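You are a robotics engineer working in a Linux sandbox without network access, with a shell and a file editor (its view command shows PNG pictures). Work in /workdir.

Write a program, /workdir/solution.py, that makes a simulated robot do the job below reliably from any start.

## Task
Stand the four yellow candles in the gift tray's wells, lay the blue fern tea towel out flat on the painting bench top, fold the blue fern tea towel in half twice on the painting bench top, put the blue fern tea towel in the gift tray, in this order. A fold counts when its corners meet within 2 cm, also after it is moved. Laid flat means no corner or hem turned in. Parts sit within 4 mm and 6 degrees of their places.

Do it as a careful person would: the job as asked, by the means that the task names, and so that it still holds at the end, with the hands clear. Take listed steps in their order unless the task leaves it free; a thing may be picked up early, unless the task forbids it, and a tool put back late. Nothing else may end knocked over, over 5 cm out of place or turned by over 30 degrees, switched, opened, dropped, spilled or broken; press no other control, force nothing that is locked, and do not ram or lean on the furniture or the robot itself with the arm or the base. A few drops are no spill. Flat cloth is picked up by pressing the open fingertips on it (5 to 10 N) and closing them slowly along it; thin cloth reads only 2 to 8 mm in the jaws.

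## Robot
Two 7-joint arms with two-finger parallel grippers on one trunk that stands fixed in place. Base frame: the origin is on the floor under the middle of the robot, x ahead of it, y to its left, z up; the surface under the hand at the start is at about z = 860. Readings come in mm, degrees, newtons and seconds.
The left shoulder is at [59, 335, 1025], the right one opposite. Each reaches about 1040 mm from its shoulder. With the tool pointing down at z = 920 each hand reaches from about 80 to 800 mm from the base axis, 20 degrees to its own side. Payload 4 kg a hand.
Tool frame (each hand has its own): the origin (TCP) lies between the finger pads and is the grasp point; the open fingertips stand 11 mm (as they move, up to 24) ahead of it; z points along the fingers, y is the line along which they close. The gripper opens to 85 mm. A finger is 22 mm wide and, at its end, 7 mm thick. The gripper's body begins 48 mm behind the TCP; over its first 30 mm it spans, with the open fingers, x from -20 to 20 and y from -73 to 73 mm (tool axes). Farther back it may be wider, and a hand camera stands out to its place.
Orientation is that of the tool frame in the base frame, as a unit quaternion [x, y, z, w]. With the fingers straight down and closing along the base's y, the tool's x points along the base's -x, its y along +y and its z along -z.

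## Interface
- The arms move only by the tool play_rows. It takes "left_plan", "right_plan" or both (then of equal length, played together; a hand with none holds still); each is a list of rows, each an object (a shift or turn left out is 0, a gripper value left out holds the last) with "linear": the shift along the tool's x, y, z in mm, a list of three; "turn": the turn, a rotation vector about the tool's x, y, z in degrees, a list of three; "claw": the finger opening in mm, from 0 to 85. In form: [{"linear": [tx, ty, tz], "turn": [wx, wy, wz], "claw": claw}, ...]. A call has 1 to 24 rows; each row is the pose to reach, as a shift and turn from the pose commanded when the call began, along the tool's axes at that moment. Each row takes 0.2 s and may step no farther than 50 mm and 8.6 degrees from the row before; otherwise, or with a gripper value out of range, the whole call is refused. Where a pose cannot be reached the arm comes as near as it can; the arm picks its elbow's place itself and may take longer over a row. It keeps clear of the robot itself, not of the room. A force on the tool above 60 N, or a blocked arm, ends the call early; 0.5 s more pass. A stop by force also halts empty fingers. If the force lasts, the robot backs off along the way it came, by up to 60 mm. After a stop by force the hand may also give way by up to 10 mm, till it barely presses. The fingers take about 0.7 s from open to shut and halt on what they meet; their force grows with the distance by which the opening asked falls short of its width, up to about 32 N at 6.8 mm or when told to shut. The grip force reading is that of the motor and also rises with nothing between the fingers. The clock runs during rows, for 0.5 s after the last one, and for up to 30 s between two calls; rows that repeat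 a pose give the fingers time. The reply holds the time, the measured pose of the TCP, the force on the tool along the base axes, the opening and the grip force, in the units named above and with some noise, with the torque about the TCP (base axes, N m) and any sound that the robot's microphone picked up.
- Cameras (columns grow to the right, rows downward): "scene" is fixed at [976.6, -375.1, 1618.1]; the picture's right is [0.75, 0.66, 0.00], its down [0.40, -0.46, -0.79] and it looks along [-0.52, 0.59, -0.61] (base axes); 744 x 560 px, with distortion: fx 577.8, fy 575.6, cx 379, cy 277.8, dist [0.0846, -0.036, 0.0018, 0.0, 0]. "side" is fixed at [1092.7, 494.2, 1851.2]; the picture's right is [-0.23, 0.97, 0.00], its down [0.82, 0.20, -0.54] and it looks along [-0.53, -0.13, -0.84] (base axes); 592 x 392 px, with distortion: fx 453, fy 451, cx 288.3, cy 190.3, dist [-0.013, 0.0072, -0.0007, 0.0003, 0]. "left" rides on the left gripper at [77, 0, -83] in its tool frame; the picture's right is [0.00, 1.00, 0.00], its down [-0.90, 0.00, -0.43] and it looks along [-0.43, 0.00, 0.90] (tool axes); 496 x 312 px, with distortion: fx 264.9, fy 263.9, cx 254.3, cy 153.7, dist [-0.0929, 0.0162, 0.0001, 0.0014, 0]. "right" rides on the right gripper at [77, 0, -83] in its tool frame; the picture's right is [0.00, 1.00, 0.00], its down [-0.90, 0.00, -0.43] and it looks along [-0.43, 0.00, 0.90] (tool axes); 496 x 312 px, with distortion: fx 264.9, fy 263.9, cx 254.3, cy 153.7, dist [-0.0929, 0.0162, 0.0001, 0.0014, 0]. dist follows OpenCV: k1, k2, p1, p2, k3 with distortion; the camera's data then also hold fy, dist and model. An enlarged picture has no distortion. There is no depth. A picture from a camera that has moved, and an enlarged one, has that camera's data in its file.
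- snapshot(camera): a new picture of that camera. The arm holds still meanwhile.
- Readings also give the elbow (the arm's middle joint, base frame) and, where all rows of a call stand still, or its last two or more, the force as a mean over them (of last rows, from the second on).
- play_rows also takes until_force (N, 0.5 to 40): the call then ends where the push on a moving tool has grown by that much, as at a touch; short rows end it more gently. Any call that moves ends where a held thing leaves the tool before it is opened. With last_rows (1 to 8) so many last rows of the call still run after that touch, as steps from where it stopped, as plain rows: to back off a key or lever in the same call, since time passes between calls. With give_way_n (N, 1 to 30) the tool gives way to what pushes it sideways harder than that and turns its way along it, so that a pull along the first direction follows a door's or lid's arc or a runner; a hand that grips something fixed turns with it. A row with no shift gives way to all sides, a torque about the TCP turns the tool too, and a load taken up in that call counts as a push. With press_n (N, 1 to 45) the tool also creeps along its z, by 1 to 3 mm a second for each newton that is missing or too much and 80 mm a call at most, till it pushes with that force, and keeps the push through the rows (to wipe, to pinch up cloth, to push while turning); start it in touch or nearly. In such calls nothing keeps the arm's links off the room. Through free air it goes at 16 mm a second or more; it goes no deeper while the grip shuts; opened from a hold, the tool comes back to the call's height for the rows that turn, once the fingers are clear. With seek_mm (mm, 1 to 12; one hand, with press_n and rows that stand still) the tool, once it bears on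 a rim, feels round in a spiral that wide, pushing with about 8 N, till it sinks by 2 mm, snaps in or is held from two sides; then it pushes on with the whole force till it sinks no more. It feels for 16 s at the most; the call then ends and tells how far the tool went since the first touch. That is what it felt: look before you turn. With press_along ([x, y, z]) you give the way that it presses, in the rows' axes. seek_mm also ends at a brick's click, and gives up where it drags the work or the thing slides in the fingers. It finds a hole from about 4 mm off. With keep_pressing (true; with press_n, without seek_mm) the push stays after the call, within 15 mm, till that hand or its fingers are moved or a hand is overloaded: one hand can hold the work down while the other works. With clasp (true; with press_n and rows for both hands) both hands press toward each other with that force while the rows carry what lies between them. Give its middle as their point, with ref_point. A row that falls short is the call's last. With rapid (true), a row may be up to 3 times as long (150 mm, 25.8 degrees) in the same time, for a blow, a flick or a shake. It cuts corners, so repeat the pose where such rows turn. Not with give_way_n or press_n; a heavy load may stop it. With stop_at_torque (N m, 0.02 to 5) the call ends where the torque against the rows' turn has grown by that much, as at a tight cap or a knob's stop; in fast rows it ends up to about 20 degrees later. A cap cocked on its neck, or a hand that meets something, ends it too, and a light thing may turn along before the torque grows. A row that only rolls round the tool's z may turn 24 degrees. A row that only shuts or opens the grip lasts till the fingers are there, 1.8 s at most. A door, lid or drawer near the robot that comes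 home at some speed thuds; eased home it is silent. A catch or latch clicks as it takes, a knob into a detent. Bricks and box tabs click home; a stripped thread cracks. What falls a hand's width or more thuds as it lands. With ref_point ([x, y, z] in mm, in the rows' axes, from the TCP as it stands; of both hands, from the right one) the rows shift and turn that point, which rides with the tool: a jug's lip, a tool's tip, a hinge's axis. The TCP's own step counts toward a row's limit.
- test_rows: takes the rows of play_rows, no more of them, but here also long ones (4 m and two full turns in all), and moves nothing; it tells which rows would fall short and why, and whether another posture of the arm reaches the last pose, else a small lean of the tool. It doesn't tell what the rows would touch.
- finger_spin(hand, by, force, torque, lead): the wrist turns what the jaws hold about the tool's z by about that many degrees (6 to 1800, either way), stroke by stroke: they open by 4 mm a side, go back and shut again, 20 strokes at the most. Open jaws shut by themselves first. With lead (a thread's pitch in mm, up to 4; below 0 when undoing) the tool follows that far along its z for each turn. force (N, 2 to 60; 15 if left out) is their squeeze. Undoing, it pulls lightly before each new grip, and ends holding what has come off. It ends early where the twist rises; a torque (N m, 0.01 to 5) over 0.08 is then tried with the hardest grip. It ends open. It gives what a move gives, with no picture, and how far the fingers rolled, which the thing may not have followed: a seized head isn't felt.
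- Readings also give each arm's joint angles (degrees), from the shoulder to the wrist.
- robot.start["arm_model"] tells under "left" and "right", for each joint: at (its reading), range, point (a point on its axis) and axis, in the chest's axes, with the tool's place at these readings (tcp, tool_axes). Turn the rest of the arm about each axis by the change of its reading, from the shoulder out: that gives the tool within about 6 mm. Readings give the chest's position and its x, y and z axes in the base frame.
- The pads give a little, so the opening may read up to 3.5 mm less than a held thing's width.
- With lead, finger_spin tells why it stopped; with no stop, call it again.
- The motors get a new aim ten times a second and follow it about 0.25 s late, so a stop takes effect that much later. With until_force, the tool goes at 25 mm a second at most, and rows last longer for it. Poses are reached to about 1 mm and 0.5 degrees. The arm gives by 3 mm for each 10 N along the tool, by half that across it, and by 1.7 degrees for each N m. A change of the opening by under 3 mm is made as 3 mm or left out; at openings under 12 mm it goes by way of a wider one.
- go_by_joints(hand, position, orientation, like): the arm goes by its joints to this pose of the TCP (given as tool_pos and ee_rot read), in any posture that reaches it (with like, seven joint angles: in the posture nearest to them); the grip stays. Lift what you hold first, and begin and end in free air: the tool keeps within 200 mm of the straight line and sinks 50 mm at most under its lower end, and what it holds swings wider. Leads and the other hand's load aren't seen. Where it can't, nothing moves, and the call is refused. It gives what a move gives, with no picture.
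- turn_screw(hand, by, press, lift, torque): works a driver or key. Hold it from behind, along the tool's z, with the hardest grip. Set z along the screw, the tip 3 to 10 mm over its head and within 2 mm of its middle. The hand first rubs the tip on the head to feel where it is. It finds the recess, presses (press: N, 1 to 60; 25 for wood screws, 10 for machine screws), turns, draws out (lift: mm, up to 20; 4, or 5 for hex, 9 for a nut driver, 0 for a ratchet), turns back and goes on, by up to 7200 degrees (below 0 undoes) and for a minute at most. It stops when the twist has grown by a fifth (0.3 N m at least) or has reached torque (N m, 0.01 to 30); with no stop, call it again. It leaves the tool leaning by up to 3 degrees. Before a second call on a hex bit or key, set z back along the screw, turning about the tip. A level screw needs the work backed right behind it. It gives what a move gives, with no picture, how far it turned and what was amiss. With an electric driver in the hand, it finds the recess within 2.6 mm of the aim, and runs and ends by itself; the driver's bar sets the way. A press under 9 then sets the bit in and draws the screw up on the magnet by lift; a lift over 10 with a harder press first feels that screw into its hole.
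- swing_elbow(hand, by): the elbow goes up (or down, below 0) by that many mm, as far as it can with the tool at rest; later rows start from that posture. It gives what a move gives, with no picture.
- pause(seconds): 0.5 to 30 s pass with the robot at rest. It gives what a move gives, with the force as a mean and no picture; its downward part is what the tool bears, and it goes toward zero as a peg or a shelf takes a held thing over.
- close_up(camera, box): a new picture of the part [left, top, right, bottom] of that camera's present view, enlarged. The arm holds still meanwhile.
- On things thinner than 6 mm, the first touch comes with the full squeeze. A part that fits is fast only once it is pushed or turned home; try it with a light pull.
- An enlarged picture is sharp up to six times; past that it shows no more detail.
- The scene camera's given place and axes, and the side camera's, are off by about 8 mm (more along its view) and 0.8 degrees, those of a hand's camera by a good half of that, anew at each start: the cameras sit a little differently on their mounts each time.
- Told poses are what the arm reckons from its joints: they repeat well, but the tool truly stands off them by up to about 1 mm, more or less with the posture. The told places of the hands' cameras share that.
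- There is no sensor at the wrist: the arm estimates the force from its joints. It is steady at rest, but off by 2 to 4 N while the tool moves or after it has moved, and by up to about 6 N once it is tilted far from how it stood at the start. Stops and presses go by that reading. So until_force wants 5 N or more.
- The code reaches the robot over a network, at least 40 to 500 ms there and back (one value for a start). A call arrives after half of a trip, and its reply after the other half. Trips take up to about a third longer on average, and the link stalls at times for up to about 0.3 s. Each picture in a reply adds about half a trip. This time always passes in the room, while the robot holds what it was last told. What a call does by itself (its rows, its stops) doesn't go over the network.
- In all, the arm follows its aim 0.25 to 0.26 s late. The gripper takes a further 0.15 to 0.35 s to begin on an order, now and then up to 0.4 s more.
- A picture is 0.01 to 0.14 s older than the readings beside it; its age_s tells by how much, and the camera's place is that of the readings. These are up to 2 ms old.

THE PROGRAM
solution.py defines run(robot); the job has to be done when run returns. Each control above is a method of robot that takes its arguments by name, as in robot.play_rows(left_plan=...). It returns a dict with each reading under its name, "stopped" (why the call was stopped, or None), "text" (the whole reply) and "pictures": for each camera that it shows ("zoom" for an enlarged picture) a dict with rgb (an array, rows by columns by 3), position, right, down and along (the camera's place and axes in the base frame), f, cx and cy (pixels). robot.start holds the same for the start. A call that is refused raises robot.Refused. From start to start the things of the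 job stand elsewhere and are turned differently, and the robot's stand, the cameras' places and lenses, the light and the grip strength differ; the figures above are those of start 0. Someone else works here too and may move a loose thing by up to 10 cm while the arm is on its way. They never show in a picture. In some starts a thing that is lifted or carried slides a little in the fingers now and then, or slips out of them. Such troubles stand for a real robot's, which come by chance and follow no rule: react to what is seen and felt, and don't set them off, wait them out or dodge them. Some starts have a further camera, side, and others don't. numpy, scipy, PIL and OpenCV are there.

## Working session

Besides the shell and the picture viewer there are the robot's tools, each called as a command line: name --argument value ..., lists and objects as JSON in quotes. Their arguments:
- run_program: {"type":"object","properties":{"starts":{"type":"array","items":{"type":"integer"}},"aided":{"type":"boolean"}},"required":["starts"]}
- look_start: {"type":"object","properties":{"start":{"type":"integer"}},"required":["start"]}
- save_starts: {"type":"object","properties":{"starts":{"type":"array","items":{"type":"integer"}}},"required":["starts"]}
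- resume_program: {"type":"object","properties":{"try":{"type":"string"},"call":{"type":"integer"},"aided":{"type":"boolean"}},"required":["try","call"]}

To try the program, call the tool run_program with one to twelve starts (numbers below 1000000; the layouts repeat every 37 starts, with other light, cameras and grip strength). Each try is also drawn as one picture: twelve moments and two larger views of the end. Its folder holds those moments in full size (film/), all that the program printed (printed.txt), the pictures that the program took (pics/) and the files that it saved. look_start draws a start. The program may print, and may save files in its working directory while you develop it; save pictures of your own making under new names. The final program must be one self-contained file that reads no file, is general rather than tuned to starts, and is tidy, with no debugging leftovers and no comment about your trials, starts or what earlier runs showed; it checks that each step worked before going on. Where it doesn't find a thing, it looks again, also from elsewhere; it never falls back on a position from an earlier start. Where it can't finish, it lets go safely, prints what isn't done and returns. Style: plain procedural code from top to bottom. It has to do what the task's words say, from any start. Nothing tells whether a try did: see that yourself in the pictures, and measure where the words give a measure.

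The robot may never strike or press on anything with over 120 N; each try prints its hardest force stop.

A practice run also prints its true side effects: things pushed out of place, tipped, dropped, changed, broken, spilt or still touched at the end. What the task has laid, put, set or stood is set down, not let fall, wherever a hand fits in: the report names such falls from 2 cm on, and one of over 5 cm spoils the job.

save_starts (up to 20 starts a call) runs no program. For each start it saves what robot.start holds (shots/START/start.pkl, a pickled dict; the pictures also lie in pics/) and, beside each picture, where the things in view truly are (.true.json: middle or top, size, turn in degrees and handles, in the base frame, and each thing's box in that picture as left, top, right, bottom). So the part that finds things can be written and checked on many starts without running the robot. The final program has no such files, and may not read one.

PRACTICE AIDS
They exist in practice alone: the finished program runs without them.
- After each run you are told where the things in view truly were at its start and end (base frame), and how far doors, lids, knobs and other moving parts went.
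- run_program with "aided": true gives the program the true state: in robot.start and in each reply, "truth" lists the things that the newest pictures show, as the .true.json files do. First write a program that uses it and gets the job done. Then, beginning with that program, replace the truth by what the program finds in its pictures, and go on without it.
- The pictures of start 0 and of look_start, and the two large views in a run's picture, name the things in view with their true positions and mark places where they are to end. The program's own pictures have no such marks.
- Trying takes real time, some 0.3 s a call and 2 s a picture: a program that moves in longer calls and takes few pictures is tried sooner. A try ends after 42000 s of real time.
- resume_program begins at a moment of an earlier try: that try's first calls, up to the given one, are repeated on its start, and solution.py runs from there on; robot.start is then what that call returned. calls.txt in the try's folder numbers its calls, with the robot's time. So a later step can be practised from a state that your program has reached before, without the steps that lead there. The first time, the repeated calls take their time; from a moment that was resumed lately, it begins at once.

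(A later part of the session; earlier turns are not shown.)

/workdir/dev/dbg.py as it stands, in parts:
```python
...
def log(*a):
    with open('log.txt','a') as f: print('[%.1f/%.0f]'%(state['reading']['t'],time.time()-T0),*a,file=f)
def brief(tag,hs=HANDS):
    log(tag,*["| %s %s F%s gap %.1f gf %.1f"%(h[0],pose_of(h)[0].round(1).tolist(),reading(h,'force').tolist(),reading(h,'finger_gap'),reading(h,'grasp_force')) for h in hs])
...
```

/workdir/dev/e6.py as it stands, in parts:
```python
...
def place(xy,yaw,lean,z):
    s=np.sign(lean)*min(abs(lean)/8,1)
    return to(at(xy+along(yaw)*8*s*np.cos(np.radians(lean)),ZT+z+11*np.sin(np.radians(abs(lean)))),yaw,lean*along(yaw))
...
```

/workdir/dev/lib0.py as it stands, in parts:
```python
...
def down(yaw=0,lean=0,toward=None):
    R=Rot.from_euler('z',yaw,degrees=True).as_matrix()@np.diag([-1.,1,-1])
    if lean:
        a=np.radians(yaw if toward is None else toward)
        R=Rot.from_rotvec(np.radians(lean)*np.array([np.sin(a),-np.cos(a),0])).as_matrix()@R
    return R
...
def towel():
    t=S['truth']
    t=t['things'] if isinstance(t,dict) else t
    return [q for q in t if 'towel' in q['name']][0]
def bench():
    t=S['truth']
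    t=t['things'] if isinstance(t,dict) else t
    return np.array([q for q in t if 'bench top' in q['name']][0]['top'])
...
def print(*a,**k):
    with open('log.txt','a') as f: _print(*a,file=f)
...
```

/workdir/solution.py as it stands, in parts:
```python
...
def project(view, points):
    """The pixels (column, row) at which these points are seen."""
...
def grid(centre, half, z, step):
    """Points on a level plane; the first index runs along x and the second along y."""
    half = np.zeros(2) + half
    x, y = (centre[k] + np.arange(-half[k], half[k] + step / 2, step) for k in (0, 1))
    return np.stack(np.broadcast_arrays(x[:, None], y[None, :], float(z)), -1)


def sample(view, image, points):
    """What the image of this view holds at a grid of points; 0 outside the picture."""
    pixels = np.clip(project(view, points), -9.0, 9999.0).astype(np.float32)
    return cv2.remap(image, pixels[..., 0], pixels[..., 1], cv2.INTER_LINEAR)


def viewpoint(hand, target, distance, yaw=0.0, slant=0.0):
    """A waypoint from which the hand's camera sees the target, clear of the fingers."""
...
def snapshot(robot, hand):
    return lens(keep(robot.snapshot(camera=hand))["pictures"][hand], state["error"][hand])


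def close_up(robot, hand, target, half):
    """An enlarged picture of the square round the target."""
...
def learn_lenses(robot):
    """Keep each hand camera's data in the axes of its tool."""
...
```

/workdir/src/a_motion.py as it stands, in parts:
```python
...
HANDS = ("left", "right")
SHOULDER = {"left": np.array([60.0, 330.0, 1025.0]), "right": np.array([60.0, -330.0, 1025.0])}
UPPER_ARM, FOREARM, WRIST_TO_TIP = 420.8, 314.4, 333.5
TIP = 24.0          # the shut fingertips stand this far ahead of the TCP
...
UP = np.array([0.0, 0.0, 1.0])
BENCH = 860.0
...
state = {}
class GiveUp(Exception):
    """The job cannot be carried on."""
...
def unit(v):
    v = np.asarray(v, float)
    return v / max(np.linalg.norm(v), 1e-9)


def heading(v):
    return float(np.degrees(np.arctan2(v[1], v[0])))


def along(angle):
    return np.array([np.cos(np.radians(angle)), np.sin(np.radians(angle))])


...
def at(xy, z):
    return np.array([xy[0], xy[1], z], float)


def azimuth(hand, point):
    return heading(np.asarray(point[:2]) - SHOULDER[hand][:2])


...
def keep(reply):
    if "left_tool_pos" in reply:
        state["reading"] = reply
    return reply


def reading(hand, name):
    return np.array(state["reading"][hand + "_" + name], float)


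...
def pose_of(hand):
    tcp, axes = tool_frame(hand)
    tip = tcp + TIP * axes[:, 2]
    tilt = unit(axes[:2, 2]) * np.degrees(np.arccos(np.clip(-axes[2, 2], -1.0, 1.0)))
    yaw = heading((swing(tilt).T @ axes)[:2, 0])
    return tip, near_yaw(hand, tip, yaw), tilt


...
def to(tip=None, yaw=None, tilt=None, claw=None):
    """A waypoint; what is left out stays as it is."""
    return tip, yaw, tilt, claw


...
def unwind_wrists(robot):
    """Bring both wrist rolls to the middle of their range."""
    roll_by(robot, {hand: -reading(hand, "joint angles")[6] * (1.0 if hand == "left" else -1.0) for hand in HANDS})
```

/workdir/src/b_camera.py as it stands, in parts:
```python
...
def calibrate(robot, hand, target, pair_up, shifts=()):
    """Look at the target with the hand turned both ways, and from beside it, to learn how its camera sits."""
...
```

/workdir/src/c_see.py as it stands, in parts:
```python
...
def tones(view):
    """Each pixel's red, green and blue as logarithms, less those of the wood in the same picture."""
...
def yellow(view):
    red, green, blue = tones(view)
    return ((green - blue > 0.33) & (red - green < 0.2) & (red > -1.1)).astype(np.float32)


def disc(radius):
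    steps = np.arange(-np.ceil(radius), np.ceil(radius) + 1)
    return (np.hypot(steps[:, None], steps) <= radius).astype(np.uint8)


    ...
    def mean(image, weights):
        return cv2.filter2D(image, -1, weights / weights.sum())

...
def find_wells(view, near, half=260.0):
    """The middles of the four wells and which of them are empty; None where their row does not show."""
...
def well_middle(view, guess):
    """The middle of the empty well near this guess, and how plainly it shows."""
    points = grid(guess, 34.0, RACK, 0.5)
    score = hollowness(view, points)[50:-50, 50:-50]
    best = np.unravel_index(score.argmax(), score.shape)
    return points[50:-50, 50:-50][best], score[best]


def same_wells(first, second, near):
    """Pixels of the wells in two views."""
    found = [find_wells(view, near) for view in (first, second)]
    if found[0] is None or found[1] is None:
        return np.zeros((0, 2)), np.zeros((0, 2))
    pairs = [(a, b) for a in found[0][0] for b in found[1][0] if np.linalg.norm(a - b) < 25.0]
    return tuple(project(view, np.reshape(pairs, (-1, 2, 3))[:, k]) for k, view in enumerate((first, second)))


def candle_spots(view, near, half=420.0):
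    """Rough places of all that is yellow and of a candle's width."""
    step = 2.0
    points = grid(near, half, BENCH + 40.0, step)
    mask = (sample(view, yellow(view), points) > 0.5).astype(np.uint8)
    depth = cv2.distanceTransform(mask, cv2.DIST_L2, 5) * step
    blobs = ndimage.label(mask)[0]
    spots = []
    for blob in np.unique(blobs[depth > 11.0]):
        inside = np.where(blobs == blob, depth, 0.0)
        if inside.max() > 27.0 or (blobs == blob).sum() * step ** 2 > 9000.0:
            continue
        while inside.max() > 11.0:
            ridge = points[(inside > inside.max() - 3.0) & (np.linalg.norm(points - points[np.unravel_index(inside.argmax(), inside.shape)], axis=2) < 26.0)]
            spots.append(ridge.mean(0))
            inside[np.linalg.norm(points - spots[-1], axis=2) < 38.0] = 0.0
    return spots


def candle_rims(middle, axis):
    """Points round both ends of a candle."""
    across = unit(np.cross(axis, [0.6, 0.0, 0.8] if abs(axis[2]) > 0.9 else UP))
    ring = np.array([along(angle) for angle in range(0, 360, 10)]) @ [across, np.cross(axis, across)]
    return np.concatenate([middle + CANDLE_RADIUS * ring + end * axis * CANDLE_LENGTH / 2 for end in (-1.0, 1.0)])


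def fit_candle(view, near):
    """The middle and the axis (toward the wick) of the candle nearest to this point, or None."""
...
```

```bash
cd /workdir; python3 - <<'E'
s=open('/workdir/src/c_see.py').read()
i=s.index('def same_wells'); j=s.index('def candle_spots')
s=s[:i]+'''def same_wells(first, second, near):
    """Pixels of the wells in two views."""
    for view in (first, second):
        if "wells" not in view:
            view["wells"] = (find_wells(view, near, 150.0) or [[]])[0]
    pairs = [(a, b) for a in first["wells"] for b in second["wells"] if np.linalg.norm(a - b) < 25.0]
    return tuple(project(view, np.reshape(pairs, (-1, 2, 3))[:, k]) for k, view in enumerate((first, second)))


'''+s[j:]
s=s.replace('''def disc(radius):''','''def blue(view):
    red, _, blue = tones(view)
    return (blue - red > 0.95).astype(np.float32)


def disc(radius):''')
s=s.replace('''            ridge = points[(inside > inside.max() - 3.0) & (np.linalg.norm(points - points[np.unravel_index(inside.argmax(), inside.shape)], axis=2) < 26.0)]
            spots.append(ridge.mean(0))
''','''            peak = points[np.unravel_index(inside.argmax(), inside.shape)]
            spots.append(points[(inside > inside.max() - 3.0) & (np.linalg.norm(points - peak, axis=2) < 26.0)].mean(0))
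''')
open('/workdir/src/c_see.py','w').write(s)
s=open('/workdir/src/a_motion.py').read()
s+='''

def rise(robot, hands, height):
    """Take the hands straight up to this height over the bench, where they are lower."""
    paths = {hand: to(at(pose_of(hand)[0], BENCH + height)) for hand in hands if pose_of(hand)[0][2] < BENCH + height - 5.0}
    if paths:
        move(robot, paths)


def parked(hand):
    return to([260.0, 680.0 * SIDE[hand], BENCH + 320.0], 40.0 * SIDE[hand], 0.0, 85.0)


def other(hand):
    return HANDS[1 - HANDS.index(hand)]


def grip(robot, hands, opening, **options):
    rows = [{"claw": float(opening)}]
    keep(robot.play_rows(**{hand + "_plan": rows for hand in hands}, **options))


def touch_down(robot, hand, force=5.0, **options):
    """Let the hand creep ahead till it bears on something. Returns the fingertips' height then."""
    keep(robot.play_rows(**{hand + "_plan": [{}, {}, {}]}, press_n=force, **options))
    return pose_of(hand)[0][2]

'''
s=s.replace('UPPER_ARM, FOREARM','SIDE = {"left": 1.0, "right": -1.0}\nUPPER_ARM, FOREARM',1).replace('* (1.0 if hand == "left" else -1.0)','* SIDE[hand]')
open('/workdir/src/a_motion.py','w').write(s)
E
cat > src/d_candles.py <<'E'

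# ---------------------------------------------------------------- the first look round

def survey(robot):
    """Look over the bench with both hands for the tray's wells and the towel."""
    for x, y in ((570.0, 430.0), (570.0, 200.0), (520.0, 750.0), (750.0, 430.0)):
        targets = {hand: np.array([x, y * SIDE[hand], BENCH]) for hand in HANDS}
        move(robot, {hand: viewpoint(hand, target, 520.0) for hand, target in targets.items()})
        for hand, target in targets.items():
            view = snapshot(robot, hand)
            found = None if "wells" in state else find_wells(view, target, (240.0, 450.0))
            if found is not None:
                state["wells"] = found[0]
            cloth = towel_points(view, target, (300.0, 500.0))
            if len(cloth) > len(state.get("towel", [])):
                state["towel"] = cloth
        if "wells" in state and "towel" in state:
            return
    raise GiveUp("the %s was not found" % ("towel" if "wells" in state else "tray"))


def towel_points(view, near, half):
    """Points of the largest blue thing in view, if it is large enough to be the towel."""
    step = 3.0
    points = grid(near, half, BENCH + 10.0, step)
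    mask = cv2.morphologyEx(sample(view, blue(view), points), cv2.MORPH_CLOSE, disc(3.0)) > 0.5
    blobs = ndimage.label(mask)[0]
    sizes = np.bincount(blobs[mask], minlength=1)
    return points[mask & (blobs == sizes.argmax()) & (sizes.max() * step ** 2 > 6000.0)]


# ---------------------------------------------------------------- the candles

def tray_axes():
    """The middle of the row of wells, the way along it (away from the robot) and the way to the towel's place."""
    wells = state["wells"]
    row = unit(wells[3] - wells[0])
    row *= np.sign(row[0])
    across = np.cross(UP, row)
    return wells.mean(0), row, across * np.sign(across @ state["tray side"])


def look_at_tray(robot, hand):
    """A view of the tray and what lies before it, and which wells are empty. Follows the tray if it has moved."""
    middle, row, across = tray_axes()
    for shift, distance in ((-60.0, 440.0), (0.0, 350.0), (0.0, 540.0), (120.0, 500.0), (-180.0, 500.0)):
        rise(robot, [hand], 110.0)
        move(robot, {hand: viewpoint(hand, middle + shift * across + 15.0 * row, distance, heading(row))})
        view = snapshot(robot, hand)
        found = find_wells(view, middle)
        if found is not None:
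            state["wells"] = found[0]
            return view, found[1]
    raise GiveUp("the tray's wells were not found again")


def loose_candles(view, free):
    middle = tray_axes()[0]
    spots = [spot for spot in candle_spots(view, middle)
             if all(np.linalg.norm((spot - well)[:2]) > 26.0 for well in state["wells"][~free])]
    return sorted(spots, key=lambda spot: abs((spot - middle) @ tray_axes()[2]))


def find_candle(robot, hand, spot):
    """Look straight down on the candle at this spot. Returns its middle and its axis, or None."""
    for _ in range(3):
        rise(robot, [hand], 110.0)
        move(robot, {hand: viewpoint(hand, at(spot, BENCH + 30.0), 240.0, heading(tray_axes()[1]))})
        candle = fit_candle(close_up(robot, hand, at(spot, BENCH + 30.0), 65.0), at(spot, BENCH + 30.0))
        if candle is None or np.linalg.norm((candle[0] - spot)[:2]) < 20.0:
            return candle
        spot = candle[0]
    return None


def still_there(robot, hand, middle, axis):
    """A last look, from over the candle, at whether it is where it was seen."""
    view = snapshot(robot, hand)
    inner = middle + 0.7 * (candle_rims(middle, axis) - middle)
    return sample(view, yellow(view), inner[None]).mean() > 0.85


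def holds_candle(hand):
    return 29.5 < reading(hand, "finger_gap") < 40.0 and reading(hand, "grasp_force") > 8.0


def take_candle(robot, hand, middle, axis, others):
    """Take a standing candle by its top, or a lying one near its wick. Returns whether it is held."""
    upright = axis[2] > 0.5
    if upright:
        def room(yaw):
            fingers = [middle[:2] + side * 33.0 * along(yaw + 90.0) for side in (-1.0, 1.0)]
            return min([50.0] + [np.linalg.norm(finger - spot[:2]) for finger in fingers for spot in others])

        yaw = max(heading(tray_axes()[1]) + np.array([0.0, 20.0, -20.0, 45.0, -45.0, 70.0, -70.0, 90.0]), key=room)
        tip, tilt = at(middle, BENCH + 34.0), np.zeros(2)
    else:
        yaw = heading(axis)
        tip, tilt = at(middle + 12.0 * axis, BENCH + 16.0), -6.0 * along(yaw)
    if move(robot, {hand: to(tip + 70.0 * UP, yaw, tilt, 54.0)}) or not still_there(robot, hand, middle, axis):
        return False
    if move(robot, {hand: [to(tip + 15.0 * UP), to(tip, yaw, tilt)]}, speed=120.0):
        return False
    if not upright:
        touch_down(robot, hand)
        move(robot, {hand: to(pose_of(hand)[0] + 8.0 * UP)})
    grip(robot, [hand], 26.0)
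    if holds_candle(hand):
        return True
    grip(robot, [hand], 56.0)
    return False


def free_spot(hand, others):
    """A bare place on the bench that the hand reaches both lying level and pointing down."""
    middle, row, across = tray_axes()
    tray = middle + grid((0.0, 0.0), 120.0, 0.0, 30.0).reshape(-1, 3) @ [row, across, UP] + 93.0 * across
    things = np.concatenate([tray, state["towel"][::20], np.reshape(others, (-1, 3)), state["wells"]])[:, :2]

    def worth(spot):
        away = along(azimuth(hand, spot))
        lane = spot[:2] - np.arange(-20.0, 320.0, 20.0)[:, None] * away
        room = np.linalg.norm(lane[:, None] - things, axis=2).min()
        depth, distance = (spot - middle) @ row, (middle - spot) @ across
        return min(room, 120.0, 2.0 * (depth + 130.0), 2.0 * (300.0 - depth), 2.0 * (460.0 - distance)) - 0.03 * abs(distance)

    return max((at(SHOULDER[hand][:2] + reach * along(angle), BENCH) for reach in (600.0, 630.0, 660.0)
                for angle in np.arange(-80.0, 80.0, 2.0)), key=worth)


def stand_up(robot, hand, others):
    """Stand the lying candle that the hand holds on a bare part of the bench. Returns that place."""
    spot = free_spot(hand, others)
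    yaw = azimuth(hand, spot)
    tip = at(spot[:2] + 14.0 * along(yaw), BENCH + 44.0)
    rise(robot, [hand], 100.0)
    move(robot, {hand: [to(tip + 60.0 * UP, yaw, 0.0), to(tip + 60.0 * UP, yaw, 82.0 * along(yaw)), to(tip + 18.0 * UP)]})
    if holds_candle(hand):
        move(robot, {hand: to(tip - 8.0 * UP)}, speed=8.0, until_force=7.0)
    grip(robot, [hand], 50.0)
    move(robot, {hand: [to(pose_of(hand)[0] + 30.0 * UP, claw=70.0), to(tip + 110.0 * UP), to(tip + 150.0 * UP, yaw, 0.0)]})
    return spot


def put_in_well(robot, hand, well):
    """Stand the held candle in this well; where that fails it goes back to where it was taken."""
    _, row, across = tray_axes()
    taken, yaw = pose_of(hand), heading(row)
    move(robot, {hand: [to(at(taken[0], BENCH + 120.0)), to(at(well - 55.0 * row, BENCH + 120.0), yaw, 0.0)]})
    well, shows = well_middle(close_up(robot, hand, well, 45.0), well)
    if shows > 0.08 and holds_candle(hand):
        # The rack beside the well tells how far the candle stands out from the fingers.
        move(robot, {hand: [to(at(well + 11.0 * across, BENCH + 120.0)), to(at(well + 11.0 * across, BENCH + 76.0), yaw, 0.0)]})
        rack = touch_down(robot, hand)
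        for options in ({}, {"seek_mm": 5.0}, {"seek_mm": 9.0}):
            if not holds_candle(hand):
                break
            move(robot, {hand: [to(at(pose_of(hand)[0], rack + 12.0)), to(at(well, rack + 12.0), yaw, 0.0)]}, speed=60.0)
            if touch_down(robot, hand, 8.0 if options else 5.0, **options) < rack - 7.0:
                grip(robot, [hand], 48.0)
                return True
    if holds_candle(hand):
        rise(robot, [hand], 120.0)
        move(robot, {hand: [to(at(taken[0], BENCH + 120.0), taken[1]), to(taken[0] + 20.0 * UP)]})
        touch_down(robot, hand)
    grip(robot, [hand], 50.0)
    return False


def stand_candles(robot):
    middle = state["wells"].mean(0)
    state["tray side"] = unit(middle - state["towel"].mean(0))
    hand = state["tray hand"] = min(HANDS, key=lambda hand: np.linalg.norm(middle - SHOULDER[hand]))
    move(robot, {other(hand): parked(other(hand))})
    calibrate(robot, hand, middle, lambda a, b: same_wells(a, b, middle), shifts=(120.0, -120.0))
    passed_over = []
    for _ in range(20):
        view, free = look_at_tray(robot, hand)
        if not free.any():
            return
        spots = loose_candles(view, free)
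        for shift in ((130.0, -220.0), (-60.0, -260.0), (60.0, 200.0), (250.0, 0.0)):
            if not spots:
                move(robot, {hand: viewpoint(hand, tray_axes()[0] + np.array(shift) @ tray_axes()[1:], 480.0)})
                spots = loose_candles(snapshot(robot, hand), free)
        if not spots:
            break
        spot = min(spots, key=lambda spot: sum(np.linalg.norm(spot - failed) < 25.0 for failed in passed_over))
        others = [place for place in spots if place is not spot] + list(state["wells"][~free])
        candle = find_candle(robot, hand, spot)
        if candle is not None and candle[1][2] < 0.5 and take_candle(robot, hand, *candle, others):
            candle = find_candle(robot, hand, stand_up(robot, hand, others))
        if candle is not None and candle[1][2] > 0.5 and take_candle(robot, hand, *candle, others):
            if put_in_well(robot, hand, min(state["wells"][free], key=lambda well: np.linalg.norm(well - candle[0]))):
                continue
        passed_over.append(spot)
    raise GiveUp("%d of the wells stayed empty" % free.sum())

E
cat >> dev/dbg.py <<'E'
def fmt(x):
    if isinstance(x,np.ndarray): return str(np.round(x,2 if np.abs(x).max(initial=0)<=1.01 else 1).tolist()) if x.size<=16 else '<%s>'%(x.shape,)
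    if isinstance(x,(float,np.floating)): return '%.2f'%x
    if isinstance(x,dict): return '{'+','.join('%s:%s'%(k,fmt(v)) for k,v in x.items())+'}' if 'rgb' not in x else 'view'
    if isinstance(x,(list,tuple)): return '('+','.join(fmt(v) for v in x[:8])+')'
    if callable(x) or hasattr(x,'play_rows'): return ''
    return str(x)
def trace(*names,args=False,hands=False):
    for n in names:
        def mk(n,f):
            def w(*a,**k):
                r=f(*a,**k)
                log(n,*([fmt(list(a)),fmt(k)] if args else []),'->',fmt(r))
                if hands:
                    hs=[h for h in HANDS if any(isinstance(x,(str,list,tuple,dict)) and (h==x if isinstance(x,str) else any(isinstance(y,str) and y==h for y in x)) for x in a)]
                    brief('   ',hs)
                return r
            return w
        globals()[n]=mk(n,globals()[n])
_move=move
def move(robot,paths,*a,**k):
    r=_move(robot,paths,*a,**k)
    if r and 'fell' in r: log('SHORT',r,fmt(paths)); brief('  ')
    return r
def tcandles(tag='true'):
    log(tag,[(c['centre'],c['tilt']) for c in state.get('truth_all',[]) if 'votive' in c['name']])
E
cat > dev/e8.py <<'E'
trace('find_candle','still_there','free_spot','well_middle_','put_in_well','loose_candles') if 0 else None
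trace('find_candle','still_there','free_spot','put_in_well','loose_candles','mounting_error')
trace('take_candle','touch_down','stand_up','grip',hands=True)
_l=look_at_tray
def look_at_tray(robot,hand):
    r=_l(robot,hand); log('wells',fmt(state['wells'][:,:2]),r[1]); tcandles(); return r
def run(robot):
    keep(robot.start); learn_lenses(robot); unwind_wrists(robot)
    try:
        survey(robot); log('survey',fmt(state['wells']),fmt(state['towel'].mean(0)))
        stand_candles(robot)
    except GiveUp as e: print(e)
E
cat > dev/build.sh <<'E'
cd /workdir; cat src/[a-y]*.py dev/dbg.py dev/$1.py > solution.py; python3 -c "import solution"
E
sh dev/build.sh e8
```

```text
(no output)
```

run_program --starts '[0,1,2,4,19,27]' --aided true

```text
start 0: the program ran to its end; ended at 307 s after 155 calls; force stops 0; side effects: none; picture: runs/011_start0/film.png
truly, at the start (base frame, mm): beeswax votive middle [327.0, 510.0, 878.0], turned 180.0 degrees; beeswax votive middle [416.0, 607.0, 898.0], turned -109.0 degrees; beeswax votive middle [465.0, 499.0, 877.0], turned -6.0 degrees; beeswax votive middle [542.0, 595.0, 898.0], turned -90.0 degrees; blue fern tea towel middle [425.0, 0.0, 880.0], its own corners [[314.0, -100.0, 863.0], [456.0, -58.0, 861.0], [541.0, 36.0, 868.0], [397.0, 70.0, 861.0]], 30% lying open; painting bench top top [740.0, 650.0, 860.0], turned -90.0 degrees; gift tray top [445.0, 797.0, 872.0], turned -90.0 degrees; wooden palette middle [680.0, -30.0, 862.0], turned -86.0 degrees; glass muller middle [730.0, 150.0, 910.0], turned 90.0 degrees; wet green brush middle [730.0, -221.0, 865.0], turned -89.0 degrees
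truly, at the end (base frame, mm): beeswax votive middle [473.0, 688.0, 902.0], turned -56.0 degrees; beeswax votive middle [416.0, 695.0, 902.0], turned -121.0 degrees; beeswax votive middle [356.0, 702.0, 902.0], turned 24.0 degrees; beeswax votive middle [529.0, 680.0, 902.0], turned -93.0 degrees; blue fern tea towel middle [425.0, 0.0, 880.0], its own corners [[314.0, -100.0, 863.0], [456.0, -58.0, 861.0], [541.0, 36.0, 868.0], [397.0, 70.0, 861.0]], 30% lying open; painting bench top top [740.0, 650.0, 860.0], turned -90.0 degrees; gift tray top [460.0, 809.0, 872.0], turned -98.0 degrees; gift parts board middle [445.0, 730.0, 864.0], turned -90.0 degrees; gift tray middle [456.0, 783.0, 881.0], turned -98.0 degrees

start 1: the program ran to its end; ended at 227 s after 101 calls; force stops 0; side effects: none; picture: runs/011_start1/film.png
truly, at the start (base frame, mm): beeswax votive middle [398.0, -155.0, 898.0], turned -90.0 degrees; beeswax votive middle [461.0, -189.0, 898.0], turned 91.0 degrees; beeswax votive middle [528.0, -155.0, 898.0], turned -90.0 degrees; beeswax votive middle [598.0, -247.0, 877.0], turned 6.0 degrees; blue fern tea towel middle [489.0, -724.0, 879.0], its own corners [[371.0, -814.0, 862.0], [522.0, -774.0, 861.0], [620.0, -722.0, 861.0], [423.0, -663.0, 863.0]], 32% lying open; painting bench top top [790.0, -100.0, 860.0], turned -90.0 degrees; gift tray top [495.0, 47.0, 872.0], turned -90.0 degrees; gift tray middle [495.0, 20.0, 881.0], turned -90.0 degrees; gift parts board middle [495.0, -20.0, 864.0], turned -90.0 degrees
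truly, at the end (base frame, mm): beeswax votive middle [409.0, -51.0, 902.0], turned -95.0 degrees; beeswax votive middle [469.0, -59.0, 902.0], turned 90.0 degrees; beeswax votive middle [526.0, -68.0, 902.0], turned -94.0 degrees; beeswax votive middle [584.0, -73.0, 902.0], turned 128.0 degrees; blue fern tea towel middle [489.0, -724.0, 879.0], its own corners [[371.0, -814.0, 862.0], [522.0, -774.0, 861.0], [620.0, -722.0, 861.0], [423.0, -663.0, 863.0]], 32% lying open; painting bench top top [790.0, -100.0, 860.0], turned -90.0 degrees; gift tray top [512.0, 56.0, 872.0], turned -97.0 degrees; gift parts board middle [495.0, -20.0, 864.0], turned -90.0 degrees; gift tray middle [508.0, 29.0, 881.0], turned -97.0 degrees

start 2: the program ran to its end; ended at 292 s after 153 calls; force stops 0; side effects: none; picture: runs/011_start2/film.png
truly, at the start (base frame, mm): beeswax votive middle [383.0, 139.0, 898.0], turned 178.0 degrees; beeswax votive middle [492.0, 53.0, 877.0], turned -6.0 degrees; beeswax votive middle [557.0, 63.0, 877.0], turned -3.0 degrees; beeswax votive middle [672.0, 128.0, 877.0], turned -94.0 degrees; blue fern tea towel middle [481.0, -418.0, 877.0], its own corners [[375.0, -457.0, 878.0], [505.0, -483.0, 861.0], [632.0, -387.0, 878.0], [429.0, -333.0, 861.0]], 31% lying open; painting bench top top [790.0, 200.0, 860.0], turned -90.0 degrees; gift tray top [495.0, 347.0, 872.0], turned -90.0 degrees; gift tray middle [495.0, 320.0, 881.0], turned -90.0 degrees; gift parts board middle [495.0, 280.0, 864.0], turned -90.0 degrees; glass muller middle [780.0, -300.0, 910.0], turned 90.0 degrees
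truly, at the end (base frame, mm): beeswax votive middle [406.0, 231.0, 902.0], turned 176.0 degrees; beeswax votive middle [462.0, 229.0, 902.0], turned 170.0 degrees; beeswax votive middle [522.0, 225.0, 902.0], turned -149.0 degrees; beeswax votive middle [580.0, 222.0, 902.0], turned -30.0 degrees; blue fern tea towel middle [481.0, -418.0, 877.0], its own corners [[375.0, -457.0, 878.0], [505.0, -483.0, 861.0], [632.0, -387.0, 878.0], [429.0, -333.0, 861.0]], 31% lying open; painting bench top top [790.0, 200.0, 860.0], turned -90.0 degrees; gift tray top [497.0, 347.0, 872.0], turned -92.0 degrees; gift tray middle [496.0, 320.0, 881.0], turned -92.0 degrees; gift parts board middle [495.0, 280.0, 864.0], turned -90.0 degrees

start 4: the program ran to its end; ended at 222 s after 101 calls; force stops 0; side effects: none; picture: runs/011_start4/film.png
truly, at the start (base frame, mm): beeswax votive middle [410.0, 633.0, 898.0], turned -95.0 degrees; beeswax votive middle [462.0, 645.0, 898.0], turned -90.0 degrees; beeswax votive middle [527.0, 645.0, 898.0], turned -90.0 degrees; beeswax votive middle [586.0, 552.0, 878.0], turned -179.0 degrees; blue fern tea towel middle [498.0, 73.0, 876.0], its own corners [[380.0, -13.0, 863.0], [539.0, 14.0, 861.0], [640.0, 82.0, 861.0], [456.0, 198.0, 861.0]], 36% lying open; painting bench top top [790.0, 700.0, 860.0], turned -90.0 degrees; gift tray top [495.0, 847.0, 872.0], turned -90.0 degrees; gift parts board middle [495.0, 780.0, 864.0], turned -90.0 degrees; wooden palette middle [730.0, 20.0, 862.0], turned -86.0 degrees; gift tray middle [495.0, 820.0, 881.0], turned -90.0 degrees
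truly, at the end (base frame, mm): beeswax votive middle [403.0, 756.0, 902.0], turned -95.0 degrees; beeswax votive middle [460.0, 747.0, 902.0], turned -92.0 degrees; beeswax votive middle [516.0, 738.0, 902.0], turned -97.0 degrees; beeswax votive middle [573.0, 729.0, 902.0], turned -115.0 degrees; blue fern tea towel middle [498.0, 73.0, 876.0], its own corners [[380.0, -13.0, 863.0], [539.0, 14.0, 861.0], [640.0, 82.0, 861.0], [456.0, 198.0, 861.0]], 36% lying open; painting bench top top [790.0, 700.0, 860.0], turned -90.0 degrees; gift tray top [507.0, 860.0, 872.0], turned -99.0 degrees; gift parts board middle [495.0, 780.0, 864.0], turned -90.0 degrees; gift tray middle [503.0, 833.0, 881.0], turned -99.0 degrees

start 19: the program ran to its end; ended at 200 s after 121 calls; force stops 0; side effects: none; picture: runs/011_start19/film.png
truly, at the start (base frame, mm): beeswax votive middle [473.0, 113.0, 898.0], turned 131.0 degrees; beeswax votive middle [549.0, 54.0, 877.0], turned 3.0 degrees; beeswax votive middle [625.0, 120.0, 898.0], turned 98.0 degrees; beeswax votive middle [699.0, 59.0, 877.0], turned 4.0 degrees; blue fern tea towel middle [582.0, -415.0, 882.0], its own corners [[530.0, -513.0, 867.0], [616.0, -485.0, 861.0], [681.0, -407.0, 876.0], [531.0, -413.0, 863.0]], 24% lying open; painting bench top top [890.0, 200.0, 860.0], turned -90.0 degrees; gift tray top [595.0, 347.0, 872.0], turned -90.0 degrees; gift parts board middle [595.0, 280.0, 864.0], turned -90.0 degrees; gift tray middle [595.0, 320.0, 881.0], turned -90.0 degrees
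truly, at the end (base frame, mm): beeswax votive middle [508.0, 227.0, 902.0], turned 131.0 degrees; beeswax votive middle [566.0, 227.0, 902.0], turned 149.0 degrees; beeswax votive middle [624.0, 225.0, 902.0], turned 98.0 degrees; beeswax votive middle [683.0, 226.0, 902.0], turned 59.0 degrees; blue fern tea towel middle [582.0, -415.0, 882.0], its own corners [[530.0, -513.0, 867.0], [616.0, -485.0, 861.0], [681.0, -407.0, 876.0], [531.0, -413.0, 863.0]], 24% lying open; painting bench top top [890.0, 200.0, 860.0], turned -90.0 degrees; gift tray top [597.0, 346.0, 872.0], turned -91.0 degrees; gift tray middle [596.0, 319.0, 881.0], turned -91.0 degrees; gift parts board middle [595.0, 280.0, 864.0], turned -90.0 degrees

start 27: the program ran to its end; ended at 212 s after 122 calls; force stops 0; side effects: none; picture: runs/011_start27/film.png
truly, at the start (base frame, mm): beeswax votive middle [490.0, 69.0, 898.0], turned -142.0 degrees; beeswax votive middle [553.0, 73.0, 898.0], turned -45.0 degrees; beeswax votive middle [622.0, 75.0, 898.0], turned 96.0 degrees; beeswax votive middle [692.0, 95.0, 898.0], turned -90.0 degrees; blue fern tea towel middle [593.0, -397.0, 879.0], its own corners [[509.0, -492.0, 880.0], [625.0, -468.0, 861.0], [745.0, -396.0, 861.0], [578.0, -311.0, 871.0]], 27% lying open; painting bench top top [890.0, 150.0, 860.0], turned -90.0 degrees; gift tray top [595.0, 297.0, 872.0], turned -90.0 degrees
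truly, at the end (base frame, mm): beeswax votive middle [510.0, 187.0, 902.0], turned -138.0 degrees; beeswax votive middle [569.0, 184.0, 902.0], turned 6.0 degrees; beeswax votive middle [627.0, 183.0, 902.0], turned 99.0 degrees; beeswax votive middle [685.0, 181.0, 902.0], turned -86.0 degrees; blue fern tea towel middle [593.0, -397.0, 879.0], its own corners [[509.0, -492.0, 880.0], [625.0, -468.0, 861.0], [745.0, -396.0, 861.0], [578.0, -311.0, 871.0]], 27% lying open; painting bench top top [890.0, 150.0, 860.0], turned -90.0 degrees; gift tray top [601.0, 303.0, 872.0], turned -92.0 degrees; gift parts board middle [595.0, 230.0, 864.0], turned -90.0 degrees; gift tray middle [600.0, 276.0, 881.0], turned -92.0 degrees
```

```bash
cd /workdir; cut -c1-210 runs/011_start4/log.txt | head -60
```

```text
[6.8/22] survey [[412.5, 731.5, 884.0], [472.0, 731.5, 884.0], [530.5, 731.5, 884.0], [589.0, 731.5, 884.0]] [507.9, 70.0, 870.0]
[21.9/69] mounting_error -> [2.3, 3.7, 10.2, -0.2, -0.1, -0.3]
[25.9/80] wells [[408.0, 726.0], [465.5, 726.0], [523.5, 726.5], [581.5, 726.5]] [ True  True  True  True]
[25.9/80] true [([410.0, 633.0, 898.0], 0), ([462.0, 645.0, 898.0], 0), ([527.0, 645.0, 898.0], 0), ([586.0, 552.0, 878.0], 90)]
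[25.9/80] loose_candles -> ([526.5, 643.0, 900.0],[460.0, 642.1, 900.0],[406.6, 630.2, 900.0],[583.2, 557.4, 900.0])
[28.4/86] find_candle -> ([527.4, 645.6, 894.0],[0.0, 0.0, 1.0])
[29.8/91] still_there -> True
[34.2/107] grip -> None
[34.2/107]     | l [526.9, 644.4, 893.7] F[-3.2, 1.3, 1.7] gap 34.8 gf 43.0
[34.2/107] take_candle -> True
[34.2/107]     | l [526.9, 644.4, 893.7] F[-3.2, 1.3, 1.7] gap 34.8 gf 43.0
[38.6/127] touch_down -> 928.80
[38.6/127]     | l [524.4, 739.8, 928.8] F[-2.2, -0.2, 0.7] gap 34.8 gf 43.7
[41.0/136] touch_down -> 938.40
[41.0/136]     | l [523.8, 726.9, 938.4] F[-2.8, 0.9, 0.8] gap 34.8 gf 43.0
[61.8/220] touch_down -> 897.70
[61.8/220]     | l [518.8, 732.4, 897.7] F[-1.6, -4.7, 8.2] gap 34.8 gf 42.9
[63.5/227] grip -> None
[63.5/227]     | l [518.8, 732.3, 897.6] F[-1.2, -1.5, 1.6] gap 48.4 gf 0.1
[63.5/227] put_in_well -> True
[67.0/237] wells [[404.1, 734.2], [462.1, 732.2], [519.6, 731.8], [577.6, 728.2]] [ True  True False  True]
[67.0/237] true [([410.0, 633.0, 898.0], 0), ([462.0, 645.0, 898.0], 0), ([519.0, 732.0, 902.0], 0), ([586.0, 552.0, 878.0], 90)]
[67.0/237] loose_candles -> ([460.2, 642.6, 900.0],[406.9, 631.0, 900.0],[582.7, 554.0, 900.0])
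[70.0/245] find_candle -> ([462.2, 645.6, 894.0],[0.0, 0.0, 1.0])
[71.5/250] still_there -> True
[75.0/261] grip -> None
[75.0/261]     | l [461.6, 646.2, 893.7] F[-2.1, 1.4, 2.3] gap 34.8 gf 43.4
[75.0/261] take_candle -> True
[75.0/261]     | l [461.6, 646.2, 893.7] F[-2.1, 1.4, 2.3] gap 34.8 gf 43.4
[79.5/276] touch_down -> 932.70
[79.5/276]     | l [462.5, 744.6, 932.7] F[-0.6, 0.3, 1.2] gap 34.8 gf 43.1
[81.7/281] touch_down -> 939.90
[81.7/281]     | l [461.9, 734.3, 939.9] F[-2.1, -0.1, 1.0] gap 34.8 gf 43.4
[102.8/367] touch_down -> 897.70
[102.8/367]     | l [464.1, 740.0, 897.7] F[-8.4, 1.2, 10.2] gap 34.8 gf 43.2
[104.4/373] grip -> None
[104.4/373]     | l [464.0, 740.0, 897.7] F[-3.3, 0.5, 2.0] gap 48.4 gf 0.0
[104.4/373] put_in_well -> True
[107.4/383] wells [[405.4, 743.6], [463.4, 738.6], [521.9, 732.6], [578.4, 726.6]] [ True False False  True]
[107.4/383] true [([410.0, 633.0, 898.0], 0), ([464.0, 740.0, 902.0], 0), ([520.0, 734.0, 902.0], 0), ([586.0, 552.0, 878.0], 90)]
[107.4/383] loose_candles -> ([406.8, 630.8, 900.0],[582.2, 554.4, 900.0])
[109.7/391] find_candle -> ([409.9, 633.8, 894.0],[0.0, 0.0, 1.0])
[111.2/398] still_there -> True
[114.8/412] grip -> None
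[114.8/412]     | l [410.6, 633.5, 894.7] F[-2.1, 0.9, 2.5] gap 34.8 gf 43.5
[114.8/412] take_candle -> True
[114.8/412]     | l [410.6, 633.5, 894.7] F[-2.1, 0.9, 2.5] gap 34.8 gf 43.5
[119.3/430] touch_down -> 929.40
[119.3/430]     | l [406.7, 757.2, 929.4] F[-2.2, -0.3, 1.4] gap 34.8 gf 42.8
[121.5/438] touch_down -> 937.50
[121.5/438]     | l [405.9, 746.0, 937.5] F[-2.6, 0.4, 0.7] gap 34.8 gf 42.1
[142.1/539] touch_down -> 898.80
[142.1/539]     | l [407.0, 751.4, 898.8] F[-7.2, -0.1, 7.0] gap 34.8 gf 42.6
[143.8/547] grip -> None
[143.8/547]     | l [407.0, 751.4, 898.7] F[-3.6, -1.5, -0.2] gap 48.4 gf 0.0
[143.8/547] put_in_well -> True
[146.8/558] wells [[403.2, 752.9], [461.8, 743.9], [518.8, 734.9], [577.8, 725.4]] [False False False  True]
[146.8/558] true [([406.0, 751.0, 902.0], 0), ([464.0, 743.0, 902.0], 0), ([519.0, 735.0, 902.0], 0), ([586.0, 552.0, 878.0], 90)]
[146.8/558] loose_candles -> ([582.1, 558.2, 900.0])
[149.3/566] find_candle -> ([586.5, 553.6, 877.5],[0.02, -1.0, -0.0])
```

```bash
cd /workdir; cut -c1-170 runs/011_start4/log.txt | sed -n 61,80p; grep -h "STOP\|SHORT\|False$\|None$" runs/011*/log.txt | grep -v "grip\|wells" | cut -c1-200 | head -20; grep -h "mounting" runs/011*/log.txt; grep -h -A1 "touch_down" runs/011_start2/log.txt | grep "|" | head -20
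```

```text
[152.3/576] still_there -> True
[155.3/585] touch_down -> 872.64
[155.3/585]     | l [586.8, 543.0, 872.6] F[-1.6, 2.0, 1.9] gap 54.3 gf 0.1
[158.1/594] grip -> None
[158.1/594]     | l [587.0, 543.0, 880.2] F[-2.0, 1.6, 0.8] gap 32.8 gf 34.0
[158.1/594] take_candle -> True
[158.1/594]     | l [587.0, 543.0, 880.2] F[-2.0, 1.6, 0.8] gap 32.8 gf 34.0
[158.1/594] free_spot -> [671.9, 577.2, 860.0]
[172.2/655] STOP stopped in row 18 (left hand): the force on the tool changed by as much as was asked; the 
[174.2/662] grip -> None
[174.2/662]     | l [685.9, 581.5, 899.5] F[-4.5, 2.4, 0.8] gap 50.4 gf 0.0
[179.3/676] stand_up -> [671.9, 577.2, 860.0]
[179.3/676]     | l [684.6, 583.6, 1053.1] F[-2.8, 0.9, -0.2] gap 70.5 gf 0.1
[181.1/683] find_candle -> ([687.9, 581.6, 894.0],[0.0, 0.0, 1.0])
[182.7/689] still_there -> True
[186.2/700] grip -> None
[186.2/700]     | l [688.0, 581.5, 893.8] F[-1.6, -0.7, 1.2] gap 34.8 gf 42.6
[186.2/700] take_candle -> True
[186.2/700]     | l [688.0, 581.5, 893.8] F[-1.6, -0.7, 1.2] gap 34.8 gf 42.6
[191.7/724] touch_down -> 929.70
[126.7/496] STOP stopped in row 2 (left hand): the held thing left the tool; the commanded pose is now the 
[141.6/547] find_candle -> None
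[156.6/598] STOP stopped in row 2 (left hand): the held thing left the tool; the commanded pose is now the 
[172.3/648] find_candle -> None
[197.9/746] STOP stopped in row 15 (left hand): the force on the tool changed by as much as was asked; the 
[270.6/1054] STOP stopped in row 16 (left hand): the force on the tool changed by as much as was asked; the 
[303.1/1166] STOP stopped in row 3 (left hand): it sank and bears again, or is held from two sides; the comm
[99.5/376] STOP stopped in row 3 (right hand): it sank and bears again, or is held from two sides; the com
[176.0/705] STOP stopped in row 17 (right hand): the force on the tool changed by as much as was asked; the
[45.7/167] STOP stopped in row 3 (left hand): it sank and bears again, or is held from two sides; the comm
[73.2/269] STOP stopped in row 3 (left hand): it sank and bears again, or is held from two sides; the comm
[108.9/391] still_there -> False
[108.9/391] take_candle -> False
[137.8/510] STOP stopped in row 17 (left hand): the force on the tool changed by as much as was asked; the 
[165.7/632] STOP stopped in row 3 (left hand): it sank and bears again, or is held from two sides; the comm
[195.4/753] STOP stopped in row 3 (left hand): it sank and bears again, or is held from two sides; the comm
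[86.6/295] STOP stopped in row 16 (left hand): the force on the tool changed by as much as was asked; the 
[101.3/340] STOP stopped in row 6 (left hand): the held thing left the tool; the commanded pose is now the 
[102.8/347] put_in_well -> False
[129.7/447] STOP stopped in row 17 (left hand): the force on the tool changed by as much as was asked; the 
[29.7/102] mounting_error -> [-1.1, -0.1, 2.1, -0.5, -0.1, 0.4]
[24.4/78] mounting_error -> [4.7, 0.1, -2.1, -0.2, -0.5, 0.1]
[19.7/65] mounting_error -> [-0.38, -0.7, 0.0, 0.02, 0.11, 0.35]
[21.1/68] mounting_error -> [-2.9, -1.4, -4.2, 0.0, 0.7, -0.4]
[22.8/72] mounting_error -> [1.1, 6.0, -4.4, 0.1, -0.1, 0.2]
[21.9/69] mounting_error -> [2.3, 3.7, 10.2, -0.2, -0.1, -0.3]
[37.9/125]     | l [410.6, 236.4, 930.2] F[1.2, 0.5, -0.1] gap 34.8 gf 31.6
[40.2/132]     | l [410.3, 226.6, 935.3] F[-0.6, 1.6, -0.4] gap 34.8 gf 31.7
[61.1/222]     | l [412.8, 231.0, 898.8] F[-4.8, 1.9, 7.0] gap 34.8 gf 32.2
[73.4/257]     | l [684.5, 126.5, 869.2] F[-1.1, 0.6, 0.9] gap 54.5 gf 0.2
[113.3/378]     | l [558.1, 49.8, 868.4] F[-0.5, 0.8, -0.7] gap 54.5 gf 0.0
[149.3/520]     | l [528.8, 238.7, 929.1] F[-1.0, 1.2, 0.4] gap 34.8 gf 26.1
[151.8/530]     | l [527.1, 225.6, 935.2] F[0.7, -0.4, -0.5] gap 34.8 gf 25.9
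[158.5/559]     | l [527.6, 226.0, 904.9] F[0.8, 0.3, -0.1] gap 34.8 gf 26.0
[171.5/606]     | l [492.9, 43.6, 869.5] F[0.0, 1.0, 0.6] gap 54.5 gf 0.0
[206.9/749]     | l [470.7, 238.7, 933.4] F[-0.4, 0.9, 1.1] gap 34.4 gf 25.3
[209.2/758]     | l [469.9, 227.0, 938.8] F[0.3, 0.6, 0.7] gap 34.4 gf 25.3
[229.2/863]     | l [464.4, 229.1, 914.2] F[-2.2, -4.0, 8.4] gap 34.4 gf 25.3
[242.9/909]     | l [401.4, 30.2, 868.8] F[-1.2, 0.7, 0.8] gap 54.5 gf 0.0
[279.1/1037]     | l [583.7, 232.6, 929.3] F[-0.8, 1.1, -0.8] gap 34.4 gf 31.7
[281.4/1044]     | l [581.3, 222.9, 935.0] F[-0.3, 0.7, 0.3] gap 34.4 gf 31.4
[286.9/1069]     | l [582.1, 222.0, 909.9] F[-0.9, -0.1, 1.4] gap 34.4 gf 31.6
```

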